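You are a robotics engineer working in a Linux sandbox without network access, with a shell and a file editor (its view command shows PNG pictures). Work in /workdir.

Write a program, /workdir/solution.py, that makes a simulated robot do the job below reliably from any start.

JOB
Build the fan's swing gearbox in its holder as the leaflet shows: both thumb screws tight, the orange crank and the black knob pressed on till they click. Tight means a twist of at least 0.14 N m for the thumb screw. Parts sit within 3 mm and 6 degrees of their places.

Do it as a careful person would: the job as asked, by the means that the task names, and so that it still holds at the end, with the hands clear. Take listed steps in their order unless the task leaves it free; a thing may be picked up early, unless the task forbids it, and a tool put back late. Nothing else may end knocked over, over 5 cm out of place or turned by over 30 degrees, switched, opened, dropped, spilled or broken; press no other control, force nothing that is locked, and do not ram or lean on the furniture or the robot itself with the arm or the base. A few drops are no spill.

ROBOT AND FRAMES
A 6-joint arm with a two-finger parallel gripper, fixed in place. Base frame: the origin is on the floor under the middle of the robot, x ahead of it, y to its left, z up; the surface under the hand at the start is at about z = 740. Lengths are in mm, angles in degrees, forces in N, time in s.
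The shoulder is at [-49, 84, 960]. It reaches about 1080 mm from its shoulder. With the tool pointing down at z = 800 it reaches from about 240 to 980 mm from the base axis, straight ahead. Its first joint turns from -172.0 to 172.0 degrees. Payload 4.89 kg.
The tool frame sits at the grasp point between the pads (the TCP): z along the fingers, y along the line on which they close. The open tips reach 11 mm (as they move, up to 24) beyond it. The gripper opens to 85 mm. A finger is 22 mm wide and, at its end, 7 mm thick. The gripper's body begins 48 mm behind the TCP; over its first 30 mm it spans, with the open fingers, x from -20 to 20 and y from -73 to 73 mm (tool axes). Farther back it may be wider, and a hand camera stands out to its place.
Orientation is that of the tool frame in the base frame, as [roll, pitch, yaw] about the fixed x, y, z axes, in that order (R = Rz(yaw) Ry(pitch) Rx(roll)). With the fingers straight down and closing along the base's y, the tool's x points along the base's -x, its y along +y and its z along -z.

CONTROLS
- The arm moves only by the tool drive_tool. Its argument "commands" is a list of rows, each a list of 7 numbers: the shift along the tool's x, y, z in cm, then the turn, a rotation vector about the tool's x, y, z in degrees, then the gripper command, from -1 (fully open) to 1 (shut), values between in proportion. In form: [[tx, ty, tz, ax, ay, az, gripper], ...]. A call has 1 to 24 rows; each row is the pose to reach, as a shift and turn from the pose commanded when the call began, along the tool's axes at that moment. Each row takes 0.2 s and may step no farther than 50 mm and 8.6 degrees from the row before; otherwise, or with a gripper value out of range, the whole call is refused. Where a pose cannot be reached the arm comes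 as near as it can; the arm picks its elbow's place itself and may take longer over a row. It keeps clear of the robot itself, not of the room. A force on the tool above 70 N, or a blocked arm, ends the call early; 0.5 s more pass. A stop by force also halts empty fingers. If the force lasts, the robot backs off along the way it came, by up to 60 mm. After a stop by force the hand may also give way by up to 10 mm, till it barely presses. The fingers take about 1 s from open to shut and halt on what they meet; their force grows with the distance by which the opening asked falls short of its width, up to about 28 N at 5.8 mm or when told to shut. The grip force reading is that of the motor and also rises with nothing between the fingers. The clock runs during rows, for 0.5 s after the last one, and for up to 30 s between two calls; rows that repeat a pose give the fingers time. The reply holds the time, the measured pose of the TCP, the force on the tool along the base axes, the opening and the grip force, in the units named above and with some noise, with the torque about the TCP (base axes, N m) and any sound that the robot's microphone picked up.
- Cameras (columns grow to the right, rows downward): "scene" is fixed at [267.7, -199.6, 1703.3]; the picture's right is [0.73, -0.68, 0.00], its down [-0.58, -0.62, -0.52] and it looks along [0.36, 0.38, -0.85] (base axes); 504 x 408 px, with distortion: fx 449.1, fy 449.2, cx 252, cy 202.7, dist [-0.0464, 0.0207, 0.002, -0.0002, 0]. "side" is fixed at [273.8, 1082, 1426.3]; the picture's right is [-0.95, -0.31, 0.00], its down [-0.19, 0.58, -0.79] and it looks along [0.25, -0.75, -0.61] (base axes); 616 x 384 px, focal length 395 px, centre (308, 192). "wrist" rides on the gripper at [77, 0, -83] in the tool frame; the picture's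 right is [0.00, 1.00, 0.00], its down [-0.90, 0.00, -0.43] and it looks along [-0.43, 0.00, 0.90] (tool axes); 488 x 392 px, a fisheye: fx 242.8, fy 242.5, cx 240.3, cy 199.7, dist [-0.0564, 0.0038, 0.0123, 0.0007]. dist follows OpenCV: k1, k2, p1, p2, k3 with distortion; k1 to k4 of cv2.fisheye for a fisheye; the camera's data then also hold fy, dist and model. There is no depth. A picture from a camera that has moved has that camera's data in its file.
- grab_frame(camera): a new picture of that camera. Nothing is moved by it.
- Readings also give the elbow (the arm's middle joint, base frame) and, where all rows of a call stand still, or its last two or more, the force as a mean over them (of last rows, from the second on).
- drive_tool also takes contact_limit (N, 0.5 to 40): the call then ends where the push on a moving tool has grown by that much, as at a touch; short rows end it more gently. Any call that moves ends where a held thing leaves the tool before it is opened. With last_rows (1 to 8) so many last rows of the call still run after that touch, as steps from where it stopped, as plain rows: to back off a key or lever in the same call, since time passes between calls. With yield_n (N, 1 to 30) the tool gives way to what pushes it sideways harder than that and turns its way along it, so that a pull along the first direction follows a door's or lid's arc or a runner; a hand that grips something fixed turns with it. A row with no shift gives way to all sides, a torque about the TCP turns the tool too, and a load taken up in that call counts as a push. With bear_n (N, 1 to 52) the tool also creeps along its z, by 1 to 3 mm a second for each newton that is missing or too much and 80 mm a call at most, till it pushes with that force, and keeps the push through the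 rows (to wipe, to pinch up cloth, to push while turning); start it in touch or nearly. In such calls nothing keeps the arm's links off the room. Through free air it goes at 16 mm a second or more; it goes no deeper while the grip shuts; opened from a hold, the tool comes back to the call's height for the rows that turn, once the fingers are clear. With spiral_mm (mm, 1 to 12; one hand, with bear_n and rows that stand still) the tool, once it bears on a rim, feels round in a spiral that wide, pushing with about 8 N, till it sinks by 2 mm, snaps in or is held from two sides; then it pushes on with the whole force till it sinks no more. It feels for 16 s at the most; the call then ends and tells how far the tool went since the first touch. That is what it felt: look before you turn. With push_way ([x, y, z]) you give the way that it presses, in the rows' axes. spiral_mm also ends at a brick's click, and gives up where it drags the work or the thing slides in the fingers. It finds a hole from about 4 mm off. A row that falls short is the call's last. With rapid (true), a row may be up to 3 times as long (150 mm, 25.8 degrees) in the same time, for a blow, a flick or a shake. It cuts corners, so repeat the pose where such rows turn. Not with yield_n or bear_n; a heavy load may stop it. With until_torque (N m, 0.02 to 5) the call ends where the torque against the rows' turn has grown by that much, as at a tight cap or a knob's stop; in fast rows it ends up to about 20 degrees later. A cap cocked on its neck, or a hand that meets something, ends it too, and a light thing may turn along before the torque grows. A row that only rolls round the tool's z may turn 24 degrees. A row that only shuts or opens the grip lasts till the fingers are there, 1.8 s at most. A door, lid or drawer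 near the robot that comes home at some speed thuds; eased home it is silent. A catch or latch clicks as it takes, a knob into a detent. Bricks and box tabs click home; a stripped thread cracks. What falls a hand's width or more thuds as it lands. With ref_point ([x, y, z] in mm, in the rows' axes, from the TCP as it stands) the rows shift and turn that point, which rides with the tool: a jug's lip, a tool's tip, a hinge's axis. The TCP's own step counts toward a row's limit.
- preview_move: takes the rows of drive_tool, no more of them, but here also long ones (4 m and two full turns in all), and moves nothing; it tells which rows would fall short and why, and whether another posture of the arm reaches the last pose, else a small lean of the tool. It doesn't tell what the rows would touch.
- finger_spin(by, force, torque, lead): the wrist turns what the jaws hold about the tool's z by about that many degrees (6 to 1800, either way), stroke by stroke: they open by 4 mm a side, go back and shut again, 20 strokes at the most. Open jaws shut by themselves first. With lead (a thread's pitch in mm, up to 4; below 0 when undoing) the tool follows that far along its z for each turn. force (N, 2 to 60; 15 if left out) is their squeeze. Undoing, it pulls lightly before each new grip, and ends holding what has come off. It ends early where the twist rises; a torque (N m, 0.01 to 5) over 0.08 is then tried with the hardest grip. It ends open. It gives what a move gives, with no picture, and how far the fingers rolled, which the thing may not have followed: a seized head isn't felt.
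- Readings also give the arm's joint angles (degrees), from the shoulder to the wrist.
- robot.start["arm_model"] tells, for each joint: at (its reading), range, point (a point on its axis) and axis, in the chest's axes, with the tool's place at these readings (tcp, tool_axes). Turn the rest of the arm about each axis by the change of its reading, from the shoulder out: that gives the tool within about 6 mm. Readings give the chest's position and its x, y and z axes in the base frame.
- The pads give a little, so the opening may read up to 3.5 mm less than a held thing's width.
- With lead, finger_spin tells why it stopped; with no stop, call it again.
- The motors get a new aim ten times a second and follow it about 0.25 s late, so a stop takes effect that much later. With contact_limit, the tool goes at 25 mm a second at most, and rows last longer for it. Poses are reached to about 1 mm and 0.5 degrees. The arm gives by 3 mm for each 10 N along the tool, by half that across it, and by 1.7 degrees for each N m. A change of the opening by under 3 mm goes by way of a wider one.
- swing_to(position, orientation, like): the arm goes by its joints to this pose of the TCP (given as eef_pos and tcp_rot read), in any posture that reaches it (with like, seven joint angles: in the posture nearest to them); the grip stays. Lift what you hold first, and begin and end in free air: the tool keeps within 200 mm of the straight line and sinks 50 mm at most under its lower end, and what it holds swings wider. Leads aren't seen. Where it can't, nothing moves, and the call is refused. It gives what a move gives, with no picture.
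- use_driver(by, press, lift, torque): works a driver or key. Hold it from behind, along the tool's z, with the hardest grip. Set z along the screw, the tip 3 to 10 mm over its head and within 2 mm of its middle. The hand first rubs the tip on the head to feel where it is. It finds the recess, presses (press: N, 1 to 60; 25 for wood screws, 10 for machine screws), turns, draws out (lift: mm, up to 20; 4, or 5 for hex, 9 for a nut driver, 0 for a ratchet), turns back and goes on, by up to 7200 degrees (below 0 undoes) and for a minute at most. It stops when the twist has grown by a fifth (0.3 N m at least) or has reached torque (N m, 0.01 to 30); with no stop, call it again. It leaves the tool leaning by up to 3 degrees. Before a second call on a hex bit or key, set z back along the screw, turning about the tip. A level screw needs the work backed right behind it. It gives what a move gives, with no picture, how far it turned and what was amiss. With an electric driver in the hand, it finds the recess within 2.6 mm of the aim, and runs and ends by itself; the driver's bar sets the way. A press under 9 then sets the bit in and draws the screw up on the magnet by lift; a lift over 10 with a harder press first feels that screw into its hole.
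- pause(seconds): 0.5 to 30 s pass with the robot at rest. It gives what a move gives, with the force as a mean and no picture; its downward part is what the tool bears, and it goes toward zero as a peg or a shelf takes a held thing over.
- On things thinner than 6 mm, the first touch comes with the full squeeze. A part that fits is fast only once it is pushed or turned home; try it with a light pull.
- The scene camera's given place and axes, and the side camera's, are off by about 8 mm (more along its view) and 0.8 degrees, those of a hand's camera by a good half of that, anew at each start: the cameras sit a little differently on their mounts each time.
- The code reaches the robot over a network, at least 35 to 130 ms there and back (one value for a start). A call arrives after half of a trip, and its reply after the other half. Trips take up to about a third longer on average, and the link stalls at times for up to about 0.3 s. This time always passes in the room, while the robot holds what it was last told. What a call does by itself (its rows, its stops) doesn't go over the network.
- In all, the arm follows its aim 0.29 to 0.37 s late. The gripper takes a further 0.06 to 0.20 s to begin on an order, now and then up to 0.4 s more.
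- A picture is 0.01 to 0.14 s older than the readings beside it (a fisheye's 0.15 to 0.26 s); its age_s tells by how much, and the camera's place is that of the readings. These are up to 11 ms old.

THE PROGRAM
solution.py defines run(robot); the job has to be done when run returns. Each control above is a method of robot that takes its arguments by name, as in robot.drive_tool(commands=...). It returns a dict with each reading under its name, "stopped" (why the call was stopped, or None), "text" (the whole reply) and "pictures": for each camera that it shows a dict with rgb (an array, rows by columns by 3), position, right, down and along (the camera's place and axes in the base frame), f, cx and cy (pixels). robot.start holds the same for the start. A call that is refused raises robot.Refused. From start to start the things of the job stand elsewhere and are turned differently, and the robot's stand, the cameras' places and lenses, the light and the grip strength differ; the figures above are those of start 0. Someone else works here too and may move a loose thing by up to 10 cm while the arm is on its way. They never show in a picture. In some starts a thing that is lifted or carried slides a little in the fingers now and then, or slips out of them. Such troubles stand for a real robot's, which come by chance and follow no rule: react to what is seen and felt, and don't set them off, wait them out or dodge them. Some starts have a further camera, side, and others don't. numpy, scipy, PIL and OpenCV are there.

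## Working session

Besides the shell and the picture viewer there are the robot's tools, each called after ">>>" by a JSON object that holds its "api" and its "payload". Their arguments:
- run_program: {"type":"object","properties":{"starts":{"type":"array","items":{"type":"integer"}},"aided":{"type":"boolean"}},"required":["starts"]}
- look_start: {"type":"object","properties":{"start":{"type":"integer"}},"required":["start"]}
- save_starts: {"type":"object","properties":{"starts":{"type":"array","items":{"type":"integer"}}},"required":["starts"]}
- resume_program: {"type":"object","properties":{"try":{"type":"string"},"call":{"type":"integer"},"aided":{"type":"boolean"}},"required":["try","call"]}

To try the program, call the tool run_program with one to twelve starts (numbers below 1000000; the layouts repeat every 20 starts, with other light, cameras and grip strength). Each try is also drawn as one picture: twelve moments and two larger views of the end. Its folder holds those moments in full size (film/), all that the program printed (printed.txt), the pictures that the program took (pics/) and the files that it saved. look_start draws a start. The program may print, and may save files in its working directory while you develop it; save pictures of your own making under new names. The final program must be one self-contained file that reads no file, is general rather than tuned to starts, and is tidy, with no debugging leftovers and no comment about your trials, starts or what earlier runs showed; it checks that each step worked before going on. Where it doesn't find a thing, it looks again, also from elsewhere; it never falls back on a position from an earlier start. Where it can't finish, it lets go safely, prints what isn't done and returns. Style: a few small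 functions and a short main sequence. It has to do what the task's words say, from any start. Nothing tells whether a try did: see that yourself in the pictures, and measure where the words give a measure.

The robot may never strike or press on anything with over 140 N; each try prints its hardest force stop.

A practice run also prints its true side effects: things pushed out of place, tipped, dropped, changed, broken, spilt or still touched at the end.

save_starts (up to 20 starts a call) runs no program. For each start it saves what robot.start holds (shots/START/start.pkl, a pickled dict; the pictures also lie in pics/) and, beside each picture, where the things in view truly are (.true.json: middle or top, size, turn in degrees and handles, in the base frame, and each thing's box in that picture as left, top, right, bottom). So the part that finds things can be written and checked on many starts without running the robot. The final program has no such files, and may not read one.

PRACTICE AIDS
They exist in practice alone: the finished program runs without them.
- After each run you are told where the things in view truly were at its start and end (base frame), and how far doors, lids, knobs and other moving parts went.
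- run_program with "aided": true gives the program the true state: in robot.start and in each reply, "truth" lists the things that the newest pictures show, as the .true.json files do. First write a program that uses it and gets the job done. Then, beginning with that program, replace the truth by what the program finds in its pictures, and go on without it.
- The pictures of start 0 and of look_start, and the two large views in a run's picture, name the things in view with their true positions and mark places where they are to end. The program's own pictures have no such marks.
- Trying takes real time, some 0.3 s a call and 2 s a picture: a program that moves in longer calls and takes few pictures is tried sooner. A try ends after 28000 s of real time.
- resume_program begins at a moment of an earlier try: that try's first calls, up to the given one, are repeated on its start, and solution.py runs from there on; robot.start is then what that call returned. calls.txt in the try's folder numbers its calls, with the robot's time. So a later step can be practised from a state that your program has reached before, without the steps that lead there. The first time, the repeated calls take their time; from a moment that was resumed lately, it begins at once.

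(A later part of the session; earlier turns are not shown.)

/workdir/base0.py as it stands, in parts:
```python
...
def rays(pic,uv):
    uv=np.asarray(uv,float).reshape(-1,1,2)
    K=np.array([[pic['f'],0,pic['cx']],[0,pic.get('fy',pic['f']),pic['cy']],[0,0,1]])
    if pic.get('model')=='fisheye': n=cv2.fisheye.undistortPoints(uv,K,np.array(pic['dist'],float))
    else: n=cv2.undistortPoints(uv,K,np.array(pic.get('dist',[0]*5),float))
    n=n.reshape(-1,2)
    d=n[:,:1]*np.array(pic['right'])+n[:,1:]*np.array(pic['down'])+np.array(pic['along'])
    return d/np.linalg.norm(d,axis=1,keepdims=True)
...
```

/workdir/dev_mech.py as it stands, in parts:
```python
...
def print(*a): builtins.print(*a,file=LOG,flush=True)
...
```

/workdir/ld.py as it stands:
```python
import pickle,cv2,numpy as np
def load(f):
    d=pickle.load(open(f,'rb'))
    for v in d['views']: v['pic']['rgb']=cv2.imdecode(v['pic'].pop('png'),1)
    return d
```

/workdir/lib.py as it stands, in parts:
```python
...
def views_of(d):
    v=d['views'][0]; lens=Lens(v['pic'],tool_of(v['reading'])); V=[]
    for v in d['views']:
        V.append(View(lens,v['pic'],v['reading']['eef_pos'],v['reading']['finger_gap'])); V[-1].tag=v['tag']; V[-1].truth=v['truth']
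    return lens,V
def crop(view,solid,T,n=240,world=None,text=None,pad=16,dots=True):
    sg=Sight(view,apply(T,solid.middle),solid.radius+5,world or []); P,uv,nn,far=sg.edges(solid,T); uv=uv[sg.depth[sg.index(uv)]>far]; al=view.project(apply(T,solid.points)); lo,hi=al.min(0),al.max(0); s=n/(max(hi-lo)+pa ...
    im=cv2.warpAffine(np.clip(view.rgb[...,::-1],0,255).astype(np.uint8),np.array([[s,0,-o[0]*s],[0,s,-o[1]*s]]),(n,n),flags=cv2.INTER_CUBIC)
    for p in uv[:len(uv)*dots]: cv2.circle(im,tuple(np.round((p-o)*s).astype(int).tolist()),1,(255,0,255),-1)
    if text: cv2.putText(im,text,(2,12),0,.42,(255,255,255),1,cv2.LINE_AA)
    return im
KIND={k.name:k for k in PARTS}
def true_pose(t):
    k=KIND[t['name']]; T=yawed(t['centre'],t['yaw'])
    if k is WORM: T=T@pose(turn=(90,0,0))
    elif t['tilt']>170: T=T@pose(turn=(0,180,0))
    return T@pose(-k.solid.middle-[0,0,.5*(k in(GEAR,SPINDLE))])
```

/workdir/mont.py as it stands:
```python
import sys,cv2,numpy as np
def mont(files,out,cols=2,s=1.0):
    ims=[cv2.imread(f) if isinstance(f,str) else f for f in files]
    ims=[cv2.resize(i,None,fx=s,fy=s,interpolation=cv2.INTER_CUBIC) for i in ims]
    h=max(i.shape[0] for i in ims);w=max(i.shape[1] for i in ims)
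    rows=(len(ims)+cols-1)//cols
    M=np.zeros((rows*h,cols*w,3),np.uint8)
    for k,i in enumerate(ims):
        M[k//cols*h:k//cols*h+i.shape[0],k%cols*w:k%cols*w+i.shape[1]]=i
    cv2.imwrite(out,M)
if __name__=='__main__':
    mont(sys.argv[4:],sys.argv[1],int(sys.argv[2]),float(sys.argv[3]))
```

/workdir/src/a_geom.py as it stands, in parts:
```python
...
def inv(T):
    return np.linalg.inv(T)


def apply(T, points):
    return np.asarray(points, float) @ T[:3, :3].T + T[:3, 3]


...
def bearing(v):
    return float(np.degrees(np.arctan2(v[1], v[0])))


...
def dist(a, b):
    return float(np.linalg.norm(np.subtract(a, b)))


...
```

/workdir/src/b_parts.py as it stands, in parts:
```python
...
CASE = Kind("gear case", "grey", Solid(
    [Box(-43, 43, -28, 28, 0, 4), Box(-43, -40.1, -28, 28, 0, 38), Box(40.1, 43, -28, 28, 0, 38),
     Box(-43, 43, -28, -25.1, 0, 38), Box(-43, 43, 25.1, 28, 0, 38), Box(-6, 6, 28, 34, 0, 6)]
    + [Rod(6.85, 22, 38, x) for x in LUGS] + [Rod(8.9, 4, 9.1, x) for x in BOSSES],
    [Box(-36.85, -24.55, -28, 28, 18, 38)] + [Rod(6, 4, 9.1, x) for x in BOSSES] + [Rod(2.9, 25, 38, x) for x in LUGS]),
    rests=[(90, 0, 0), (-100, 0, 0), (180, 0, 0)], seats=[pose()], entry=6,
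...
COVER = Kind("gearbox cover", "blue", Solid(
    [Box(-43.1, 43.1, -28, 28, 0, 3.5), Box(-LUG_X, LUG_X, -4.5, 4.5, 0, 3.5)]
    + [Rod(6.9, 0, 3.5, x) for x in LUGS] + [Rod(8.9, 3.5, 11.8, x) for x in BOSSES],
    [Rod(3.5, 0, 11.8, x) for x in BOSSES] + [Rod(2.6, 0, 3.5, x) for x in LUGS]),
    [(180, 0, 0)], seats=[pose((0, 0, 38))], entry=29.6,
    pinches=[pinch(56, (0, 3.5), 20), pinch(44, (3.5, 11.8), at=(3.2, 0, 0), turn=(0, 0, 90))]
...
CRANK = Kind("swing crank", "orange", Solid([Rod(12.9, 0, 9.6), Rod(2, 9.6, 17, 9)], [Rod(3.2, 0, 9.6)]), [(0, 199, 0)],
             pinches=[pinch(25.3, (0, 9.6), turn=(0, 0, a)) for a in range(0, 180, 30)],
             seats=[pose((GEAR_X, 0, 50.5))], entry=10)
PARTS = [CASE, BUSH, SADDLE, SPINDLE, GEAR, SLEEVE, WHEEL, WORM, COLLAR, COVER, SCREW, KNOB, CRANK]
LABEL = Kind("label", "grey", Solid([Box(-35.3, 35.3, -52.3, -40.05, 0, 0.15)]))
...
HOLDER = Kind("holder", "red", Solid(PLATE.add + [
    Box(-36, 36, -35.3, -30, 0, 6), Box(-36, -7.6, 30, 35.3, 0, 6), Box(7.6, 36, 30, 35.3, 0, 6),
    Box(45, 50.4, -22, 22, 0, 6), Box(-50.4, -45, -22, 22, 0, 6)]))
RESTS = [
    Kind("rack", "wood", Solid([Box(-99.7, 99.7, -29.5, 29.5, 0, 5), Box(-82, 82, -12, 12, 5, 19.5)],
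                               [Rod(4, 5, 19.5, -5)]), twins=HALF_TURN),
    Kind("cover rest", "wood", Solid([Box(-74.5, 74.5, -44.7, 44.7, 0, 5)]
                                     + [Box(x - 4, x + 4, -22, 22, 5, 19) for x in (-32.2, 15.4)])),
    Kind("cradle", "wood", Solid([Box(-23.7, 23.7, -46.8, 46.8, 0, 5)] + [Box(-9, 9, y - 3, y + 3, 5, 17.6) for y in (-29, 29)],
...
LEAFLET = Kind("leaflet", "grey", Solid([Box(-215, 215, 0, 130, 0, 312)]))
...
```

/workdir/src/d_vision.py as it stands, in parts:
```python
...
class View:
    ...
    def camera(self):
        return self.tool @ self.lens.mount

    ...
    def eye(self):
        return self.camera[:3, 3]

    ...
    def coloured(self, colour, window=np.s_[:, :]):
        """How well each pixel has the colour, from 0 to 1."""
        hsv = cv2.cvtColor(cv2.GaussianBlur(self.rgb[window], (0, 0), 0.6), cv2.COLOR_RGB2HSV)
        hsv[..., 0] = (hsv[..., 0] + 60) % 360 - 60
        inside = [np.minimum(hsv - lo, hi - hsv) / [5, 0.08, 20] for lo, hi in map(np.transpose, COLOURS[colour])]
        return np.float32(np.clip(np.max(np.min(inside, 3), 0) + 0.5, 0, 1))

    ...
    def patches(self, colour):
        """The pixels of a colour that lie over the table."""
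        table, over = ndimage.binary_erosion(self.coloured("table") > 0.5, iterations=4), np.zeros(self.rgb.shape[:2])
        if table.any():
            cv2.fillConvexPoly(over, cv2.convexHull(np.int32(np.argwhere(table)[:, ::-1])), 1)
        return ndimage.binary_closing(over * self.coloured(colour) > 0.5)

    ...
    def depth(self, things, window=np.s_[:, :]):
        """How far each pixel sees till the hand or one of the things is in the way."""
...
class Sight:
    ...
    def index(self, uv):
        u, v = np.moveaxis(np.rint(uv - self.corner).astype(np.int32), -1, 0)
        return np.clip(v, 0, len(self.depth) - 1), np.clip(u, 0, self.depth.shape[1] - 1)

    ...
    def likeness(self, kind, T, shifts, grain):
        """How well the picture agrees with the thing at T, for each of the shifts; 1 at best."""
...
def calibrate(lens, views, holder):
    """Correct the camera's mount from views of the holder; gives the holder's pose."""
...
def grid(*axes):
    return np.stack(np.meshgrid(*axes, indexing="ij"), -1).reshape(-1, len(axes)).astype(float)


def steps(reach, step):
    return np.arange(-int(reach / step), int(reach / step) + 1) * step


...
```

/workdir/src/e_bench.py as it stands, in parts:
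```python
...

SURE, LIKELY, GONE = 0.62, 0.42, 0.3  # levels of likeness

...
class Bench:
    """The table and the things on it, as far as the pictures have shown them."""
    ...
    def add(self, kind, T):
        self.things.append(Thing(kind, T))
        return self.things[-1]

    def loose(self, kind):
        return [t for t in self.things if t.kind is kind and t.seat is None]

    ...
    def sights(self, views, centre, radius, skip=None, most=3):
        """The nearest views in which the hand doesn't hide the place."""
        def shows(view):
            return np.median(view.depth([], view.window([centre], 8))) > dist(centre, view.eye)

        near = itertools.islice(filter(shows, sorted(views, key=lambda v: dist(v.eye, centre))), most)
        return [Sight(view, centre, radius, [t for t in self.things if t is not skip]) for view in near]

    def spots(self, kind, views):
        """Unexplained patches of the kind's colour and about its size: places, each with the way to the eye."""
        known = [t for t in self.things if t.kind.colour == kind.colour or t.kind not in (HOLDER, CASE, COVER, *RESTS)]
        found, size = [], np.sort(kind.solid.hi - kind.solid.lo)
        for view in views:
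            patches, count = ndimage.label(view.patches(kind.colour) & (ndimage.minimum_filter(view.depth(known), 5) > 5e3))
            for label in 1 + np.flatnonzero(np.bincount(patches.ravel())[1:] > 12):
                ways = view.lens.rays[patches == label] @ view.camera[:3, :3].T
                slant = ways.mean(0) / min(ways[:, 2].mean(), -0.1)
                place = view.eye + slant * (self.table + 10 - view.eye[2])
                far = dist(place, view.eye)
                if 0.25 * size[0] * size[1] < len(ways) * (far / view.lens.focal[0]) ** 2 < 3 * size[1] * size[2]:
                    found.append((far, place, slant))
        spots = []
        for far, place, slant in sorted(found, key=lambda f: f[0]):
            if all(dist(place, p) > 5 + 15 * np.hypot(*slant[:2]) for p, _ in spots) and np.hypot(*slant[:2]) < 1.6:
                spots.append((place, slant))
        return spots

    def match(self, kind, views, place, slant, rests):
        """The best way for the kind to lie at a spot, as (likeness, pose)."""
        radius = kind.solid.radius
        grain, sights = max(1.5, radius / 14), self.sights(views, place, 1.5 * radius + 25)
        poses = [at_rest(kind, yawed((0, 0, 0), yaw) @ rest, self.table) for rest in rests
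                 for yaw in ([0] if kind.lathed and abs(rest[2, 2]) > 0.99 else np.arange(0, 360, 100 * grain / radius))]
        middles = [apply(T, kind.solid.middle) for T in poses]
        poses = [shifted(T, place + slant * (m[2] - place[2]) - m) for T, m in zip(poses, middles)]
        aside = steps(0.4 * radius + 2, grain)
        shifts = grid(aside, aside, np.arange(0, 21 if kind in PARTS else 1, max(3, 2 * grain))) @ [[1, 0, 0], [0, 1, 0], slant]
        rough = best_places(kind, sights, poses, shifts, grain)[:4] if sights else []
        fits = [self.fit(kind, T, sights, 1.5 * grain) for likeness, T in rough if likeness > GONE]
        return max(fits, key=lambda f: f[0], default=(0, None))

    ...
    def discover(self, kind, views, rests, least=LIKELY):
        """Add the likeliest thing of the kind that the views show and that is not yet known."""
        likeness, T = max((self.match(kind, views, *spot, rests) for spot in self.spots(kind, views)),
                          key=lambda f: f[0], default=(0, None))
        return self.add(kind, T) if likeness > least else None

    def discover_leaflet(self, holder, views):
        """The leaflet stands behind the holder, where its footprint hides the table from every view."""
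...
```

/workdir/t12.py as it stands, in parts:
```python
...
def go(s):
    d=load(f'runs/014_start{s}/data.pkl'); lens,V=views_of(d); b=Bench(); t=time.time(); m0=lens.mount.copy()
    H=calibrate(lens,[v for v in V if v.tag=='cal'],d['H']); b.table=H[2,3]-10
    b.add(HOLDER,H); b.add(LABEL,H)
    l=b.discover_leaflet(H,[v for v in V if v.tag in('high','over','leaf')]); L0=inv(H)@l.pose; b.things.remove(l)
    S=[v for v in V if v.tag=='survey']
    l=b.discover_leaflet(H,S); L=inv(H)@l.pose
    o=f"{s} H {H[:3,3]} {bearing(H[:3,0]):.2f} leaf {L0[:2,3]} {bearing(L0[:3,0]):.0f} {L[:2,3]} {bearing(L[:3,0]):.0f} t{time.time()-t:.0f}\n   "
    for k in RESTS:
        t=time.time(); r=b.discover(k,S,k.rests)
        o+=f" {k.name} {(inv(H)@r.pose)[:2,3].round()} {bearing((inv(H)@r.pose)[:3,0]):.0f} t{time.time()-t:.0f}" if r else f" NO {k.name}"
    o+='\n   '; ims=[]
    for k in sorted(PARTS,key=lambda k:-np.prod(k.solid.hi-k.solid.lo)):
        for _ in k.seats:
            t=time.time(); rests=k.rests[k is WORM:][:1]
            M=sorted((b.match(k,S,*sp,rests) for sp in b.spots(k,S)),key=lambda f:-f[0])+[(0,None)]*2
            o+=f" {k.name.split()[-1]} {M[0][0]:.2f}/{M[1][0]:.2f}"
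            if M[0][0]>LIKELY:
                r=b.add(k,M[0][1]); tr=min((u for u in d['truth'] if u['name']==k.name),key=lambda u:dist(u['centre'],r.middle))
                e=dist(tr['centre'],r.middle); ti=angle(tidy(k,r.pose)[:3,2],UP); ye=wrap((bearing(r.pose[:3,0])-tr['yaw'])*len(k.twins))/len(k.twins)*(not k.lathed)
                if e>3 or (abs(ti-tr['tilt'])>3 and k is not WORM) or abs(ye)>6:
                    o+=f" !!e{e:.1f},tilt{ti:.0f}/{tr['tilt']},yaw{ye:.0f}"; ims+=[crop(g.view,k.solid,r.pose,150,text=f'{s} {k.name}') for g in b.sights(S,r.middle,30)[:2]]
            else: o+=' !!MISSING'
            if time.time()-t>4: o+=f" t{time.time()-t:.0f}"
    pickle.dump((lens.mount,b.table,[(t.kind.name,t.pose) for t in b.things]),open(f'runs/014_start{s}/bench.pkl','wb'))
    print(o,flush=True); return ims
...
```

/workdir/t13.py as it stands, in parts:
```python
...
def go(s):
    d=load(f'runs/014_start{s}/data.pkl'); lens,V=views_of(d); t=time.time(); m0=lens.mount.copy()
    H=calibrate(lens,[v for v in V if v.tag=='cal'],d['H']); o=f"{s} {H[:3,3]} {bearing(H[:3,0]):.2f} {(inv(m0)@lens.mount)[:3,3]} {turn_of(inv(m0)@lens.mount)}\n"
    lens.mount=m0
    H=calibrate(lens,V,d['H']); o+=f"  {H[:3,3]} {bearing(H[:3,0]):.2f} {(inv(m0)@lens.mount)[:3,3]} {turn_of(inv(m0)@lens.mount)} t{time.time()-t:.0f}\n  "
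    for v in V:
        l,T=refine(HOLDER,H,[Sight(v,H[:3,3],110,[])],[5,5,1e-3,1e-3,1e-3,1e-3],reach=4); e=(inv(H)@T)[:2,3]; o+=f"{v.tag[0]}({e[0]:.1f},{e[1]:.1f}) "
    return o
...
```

View /workdir/v/a.png

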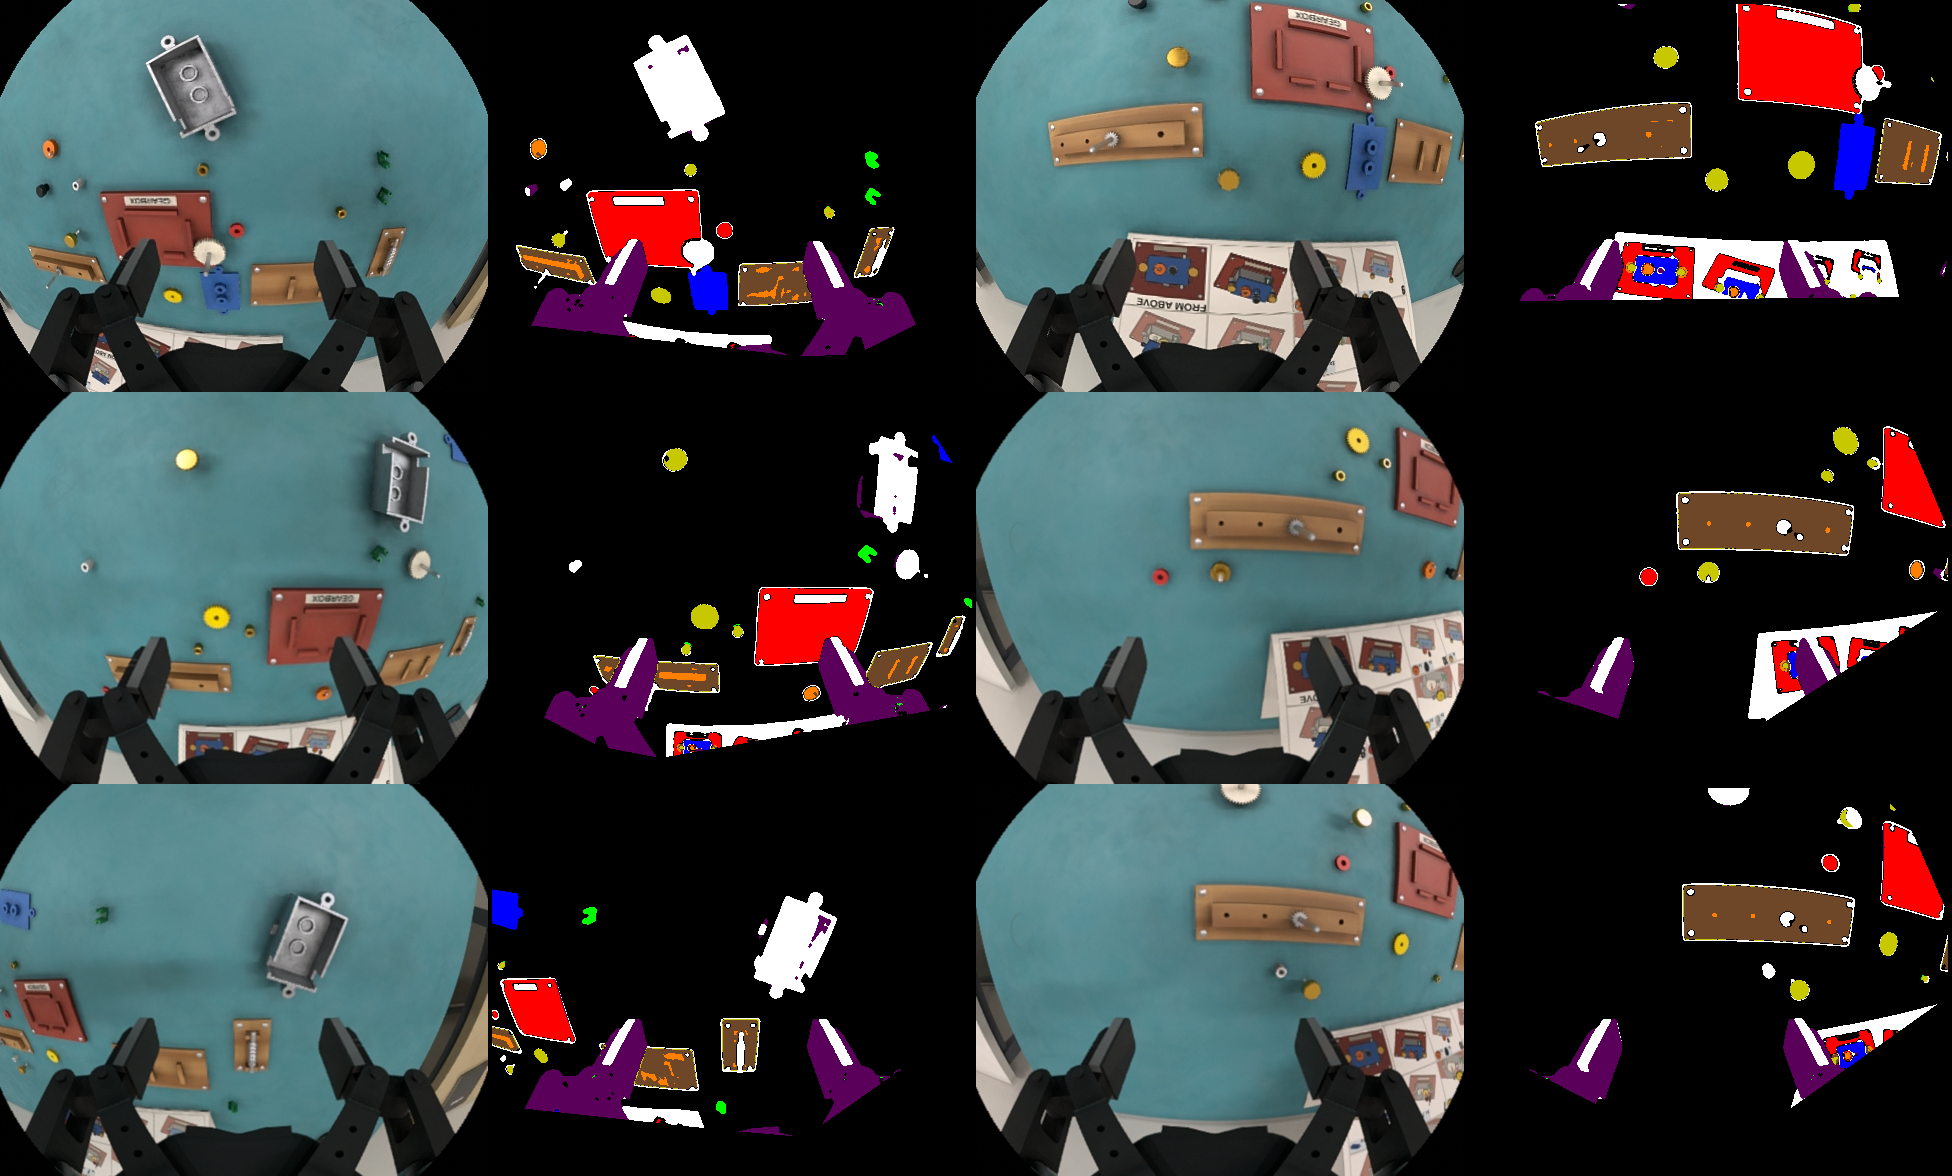

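```bash
cd /workdir && python3 - <<'E'
s=open('src/d_vision.py').read()
s=s.replace('''        return ndimage.binary_closing(over * self.coloured(colour) > 0.5)''','''        return ndimage.binary_opening(ndimage.binary_closing(over * self.coloured(colour) > 0.5), np.ones((3, 3)))''')
open('src/d_vision.py','w').write(s)
s=open('src/e_bench.py').read()
i=s.index('    def spots('); j=s.index('    def match(')
s=s[:i]+'''    def spots(self, kind, views, rests):
        """Unexplained patches of the kind's colour, those of its size first: places, each with the slant to the eye."""
        known = [t for t in self.things if t.kind.colour == kind.colour or t.kind not in (HOLDER, CASE, COVER, *RESTS)]
        areas = [cv2.contourArea(cv2.convexHull(np.float32(apply(rest, kind.solid.points)[:, :2]))) for rest in rests]
        found = []
        for view in views:
            patches = ndimage.label(view.patches(kind.colour) & (ndimage.minimum_filter(view.depth(known), 5) > 5e3))[0]
            for label in 1 + np.flatnonzero(np.bincount(patches.ravel())[1:] > 15):
                ways = view.lens.rays[patches == label] @ view.camera[:3, :3].T
                slant = ways.mean(0) / min(ways[:, 2].mean(), -0.1)
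                place = view.eye + slant * (self.table + 10 - view.eye[2])
                far = dist(place, view.eye)
                misfit = abs(np.log(len(ways) * (far / view.lens.focal[0]) ** 2 / np.array(areas))).min()
                if misfit < 1.3 and np.hypot(*slant[:2]) < 1.6:
                    found.append((misfit + np.log(far), place, slant))
        spots = []
        for _, place, slant in sorted(found, key=lambda f: f[0]):
            if all(dist(place, p) > 0.3 * kind.solid.radius + 5 + 10 * np.hypot(*slant[:2]) for p, _ in spots):
                spots.append((place, slant))
        return spots[:4]

'''+s[j:]
s=s.replace('self.spots(kind, views))','self.spots(kind, views, rests))')
s=s.replace('''        likeness, T = max((self.match(kind, views, *spot, rests) for spot in self.spots(kind, views, rests)),
                          key=lambda f: f[0], default=(0, None))
        return self.add(kind, T) if likeness > least else None
''','''        best = least, None
        for place, slant in self.spots(kind, views, rests):
            if best[0] < SURE:
                best = max(best, self.match(kind, views, place, slant, rests), key=lambda f: f[0])
        return None if best[1] is None else self.add(kind, best[1])
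''')
s=s.replace('SURE, LIKELY, GONE = 0.62','SURE, LIKELY, GONE = 0.55')
open('src/e_bench.py','w').write(s)
s=open('t12.py').read()
s=s.replace("calibrate(lens,[v for v in V if v.tag=='cal'],","calibrate(lens,V,").replace('b.spots(k,S)','b.spots(k,S,rests)').replace('*(not k.lathed)','*(not k.lathed and k is not CRANK)')
s=s.replace("""    l=b.discover_leaflet(H,[v for v in V if v.tag in('high','over','leaf')]); L0=inv(H)@l.pose; b.things.remove(l)\n""","").replace("""o=f"{s} H {H[:3,3]} {bearing(H[:3,0]):.2f} leaf {L0[:2,3]} {bearing(L0[:3,0]):.0f} {L[:2,3]} {bearing(L[:3,0]):.0f} t{time.time()-t:.0f}\\n   \"""",'o=f"{s}"')
open('t12.py','w').write(s)
E
export OMP_NUM_THREADS=1 OPENBLAS_NUM_THREADS=1; time timeout 550 python3 t12.py
```

```text
3 rack [225.  90.] -180 t3 cover rest [-200.  100.] -0 t2 cradle [-340.   50.] -180 t1
    case 0.56/0.00 t8 gear 0.74/0.00 cover 0.74/0.00 t5 spindle 0.55/0.38 screw 0.86/0.82 screw 0.82/0.82 crank 0.66/0.39 t7 shaft 0.58/0.26 knob 0.79/0.30 wheel 0.86/0.00 saddle 0.62/0.61 saddle 0.61/0.00 sleeve 0.70/0.34 collar 0.92/0.00 bush 0.84/0.65 bush 0.65/0.00
4 rack [225.  90.] 180 t2 cover rest [-199.  101.] 0 t2 cradle [-340.   50.] -180 t1
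    case 0.62/0.00 t8 gear 0.77/0.00 cover 0.69/0.00 t5 spindle 0.53/0.36 screw 0.70/0.70 screw 0.69/0.69 !!e1.2,tilt4/0,yaw-0 crank 0.62/0.38 t8 shaft 0.49/0.00 !!e4.3,tilt89/15,yaw-0 knob 0.80/0.35 wheel 0.94/0.00 saddle 0.57/0.49 saddle 0.49/0.00 sleeve 0.62/0.37 collar 0.84/0.00 bush 0.80/0.67 bush 0.67/0.00
5 rack [225.  90.] -180 t3 cover rest [-200.  100.] 0 t2 cradle [-340.   50.] -180 t1
    case 0.58/0.00 t8 gear 0.66/0.00 cover 0.52/0.00 t5 spindle 0.63/0.32 screw 0.54/0.33 screw 0.33/0.00 !!MISSING crank 0.80/0.38 t9 shaft 0.58/0.00 !!e4.2,tilt85/15,yaw-0 knob 0.81/0.30 wheel 0.90/0.00 saddle 0.60/0.52 saddle 0.52/0.00 sleeve 0.68/0.35 collar 0.89/0.00 bush 0.80/0.76 bush 0.76/0.34
6 rack [225.  90.] -180 t3 cover rest [-200.  100.] -0 t2 cradle [-340.   50.] -180 t1
    case 0.62/0.00 t8 gear 0.80/0.00 cover 0.69/0.00 t5 spindle 0.53/0.29 screw 0.81/0.81 screw 0.80/0.24 crank 0.57/0.37 t8 shaft 0.55/0.00 knob 0.63/0.34 wheel 0.71/0.00 saddle 0.54/0.53 saddle 0.53/0.00 sleeve 0.84/0.38 collar 0.70/0.00 bush 0.78/0.74 bush 0.74/0.00
8 rack [225.  90.] -180 t3 cover rest [-200.  100.] 0 t2 cradle [-340.   50.] -180 t1
    case 0.57/0.00 t10 gear 0.67/0.00 cover 0.69/0.00 t6 spindle 0.55/0.35 screw 0.79/0.74 screw 0.74/0.74 crank 0.66/0.39 t10 shaft 0.62/0.00 knob 0.83/0.30 wheel 0.88/0.00 saddle 0.63/0.61 saddle 0.61/0.00 sleeve 0.72/0.33 collar 0.84/0.00 bush 0.82/0.75 bush 0.75/0.00
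9 rack [225.  90.] 180 t3 cover rest [-200.  100.] 0 t2 cradle [-340.   50.] 0 t2
    case 0.62/0.00 t10 gear 0.69/0.00 cover 0.57/0.57 t11 spindle 0.55/0.36 screw 0.82/0.79 screw 0.79/0.00 crank 0.56/0.38 t10 shaft 0.54/0.28 knob 0.67/0.32 wheel 0.92/0.00 saddle 0.65/0.52 saddle 0.52/0.00 sleeve 0.85/0.38 collar 0.88/0.00 bush 0.78/0.65 bush 0.65/0.00
10 rack [225.  90.] 180 t4 cover rest [-200.  100.] 0 t2 cradle [-340.   50.] -180 t2
    case 0.58/0.00 t9 gear 0.69/0.00 cover 0.77/0.00 t6 spindle 0.53/0.32 screw 0.80/0.72 screw 0.72/0.72 crank 0.58/0.39 t10 shaft 0.61/0.27 knob 0.87/0.32 wheel 0.70/0.00 saddle 0.63/0.60 saddle 0.60/0.00 sleeve 0.91/0.35 collar 0.89/0.00 bush 0.84/0.71 bush 0.71/0.00
11 rack [225.  90.] -180 t4 cover rest [-200.  100.] 0 t2 cradle [-340.   50.] -180 t2
    case 0.46/0.00 t8 gear 0.76/0.00 cover 0.73/0.00 t6 spindle 0.56/0.33 screw 0.77/0.71 screw 0.71/0.00 crank 0.69/0.39 t10 shaft 0.58/0.00 knob 0.69/0.32 wheel 0.89/0.00 saddle 0.66/0.53 saddle 0.53/0.00 sleeve 0.88/0.35 collar 0.91/0.00 bush 0.83/0.65 bush 0.65/0.00
14 rack [225.  90.] -180 t4 cover rest [-200.  100.] 0 t2 cradle [-340.   50.] -180 t2
    case 0.55/0.00 t9 gear 0.75/0.00 cover 0.55/0.00 t6 spindle 0.54/0.34 screw 0.80/0.80 screw 0.72/0.72 crank 0.65/0.37 t10 shaft 0.57/0.00 knob 0.79/0.33 wheel 0.90/0.00 saddle 0.60/0.51 saddle 0.51/0.00 sleeve 0.37/0.33 !!MISSING collar 0.76/0.00 bush 0.87/0.67 bush 0.67/0.00
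15 rack [225.  90.] -180 t4 cover rest [-200.  100.] -0 t2 cradle [-340.   50.] -180 t1
    case 0.64/0.00 t9 gear 0.79/0.79 cover 0.75/0.00 t6 spindle 0.58/0.35 screw 0.86/0.76 screw 0.76/0.30 crank 0.77/0.36 t10 shaft 0.61/0.00 knob 0.81/0.30 wheel 0.72/0.00 saddle 0.53/0.50 saddle 0.50/0.00 sleeve 0.76/0.37 collar 0.86/0.00 bush 0.66/0.57 bush 0.57/0.00
19 rack [225.  90.] -180 t2 cover rest [-200.  100.] 0 t2 cradle [-340.   50.] -180 t2
    case 0.54/0.00 t8 gear 0.67/0.00 cover 0.76/0.00 t6 spindle 0.56/0.35 screw 0.85/0.85 screw 0.40/0.00 !!MISSING crank 0.55/0.38 t10 shaft 0.59/0.00 t4 knob 0.69/0.25 wheel 0.73/0.00 saddle 0.65/0.50 saddle 0.50/0.00 sleeve 0.71/0.34 collar 0.86/0.00 bush 0.81/0.77 bush 0.77/0.36
16 rack [225.  90.] -180 t4 cover rest [-200.  100.] 0 t2 cradle [-340.   50.] -180 t1
    case 0.64/0.64 t18 gear 0.68/0.00 cover 0.74/0.00 t5 spindle 0.57/0.32 screw 0.86/0.70 screw 0.70/0.29 crank 0.80/0.36 t10 shaft 0.60/0.00 knob 0.65/0.31 wheel 0.69/0.00 saddle 0.63/0.54 saddle 0.54/0.00 sleeve 0.69/0.30 collar 0.75/0.00 bush 0.64/0.62 bush 0.62/0.00
real	5m16.097s
user	10m11.425s
sys	0m6.727s
```

```bash
cd /workdir && cat >> lib.py <<'E'
ALL={k.name:k for k in PARTS+RESTS+[HOLDER,LABEL,LEAFLET]}
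def bench_of(f,lens=None):
    m,tb,th=pickle.load(open(f,'rb')); b=Bench(); b.table=tb
    if lens: lens.mount=m
    for n,T in th: b.add(ALL[n],T)
    return b
E
cat > t15.py <<'E'
from lib import *
ims=[]
for s,n in((14,'gear sleeve'),(4,'worm shaft'),(5,'worm shaft'),(11,'gear case')):
    d=load(f'runs/014_start{s}/data.pkl'); lens,V=views_of(d); S=[v for v in V if v.tag=='survey']; b=bench_of(f'runs/014_start{s}/bench.pkl',lens)
    t=[u for u in d['truth'] if u['name']==n][0]; T=true_pose(t); k=KIND[n]; sg=b.sights(S,np.array(t['centre']),60,(b.loose(k)+[None])[0])
    ims+=[crop(g.view,k.solid,T,220,text='%.2f'%g.likeness(k,T,grid(steps(2,.5),steps(2,.5),[0]),.8).max(),pad=30) for g in sg]
    ims+=[crop(g.view,k.solid,b.loose(k)[0].pose if b.loose(k) else T,220,dots=bool(b.loose(k)),pad=30) for g in sg]
    print(apply(inv(b.things[0].pose),t['centre']))
mont(ims,'v/a.png',6)
E
python3 t15.py
```

```text
[205.26 174.45  -2.73]
[-340.07   49.88    5.91]
[-341.03   50.16    5.76]
[-410.82  181.22    9.5 ]
```

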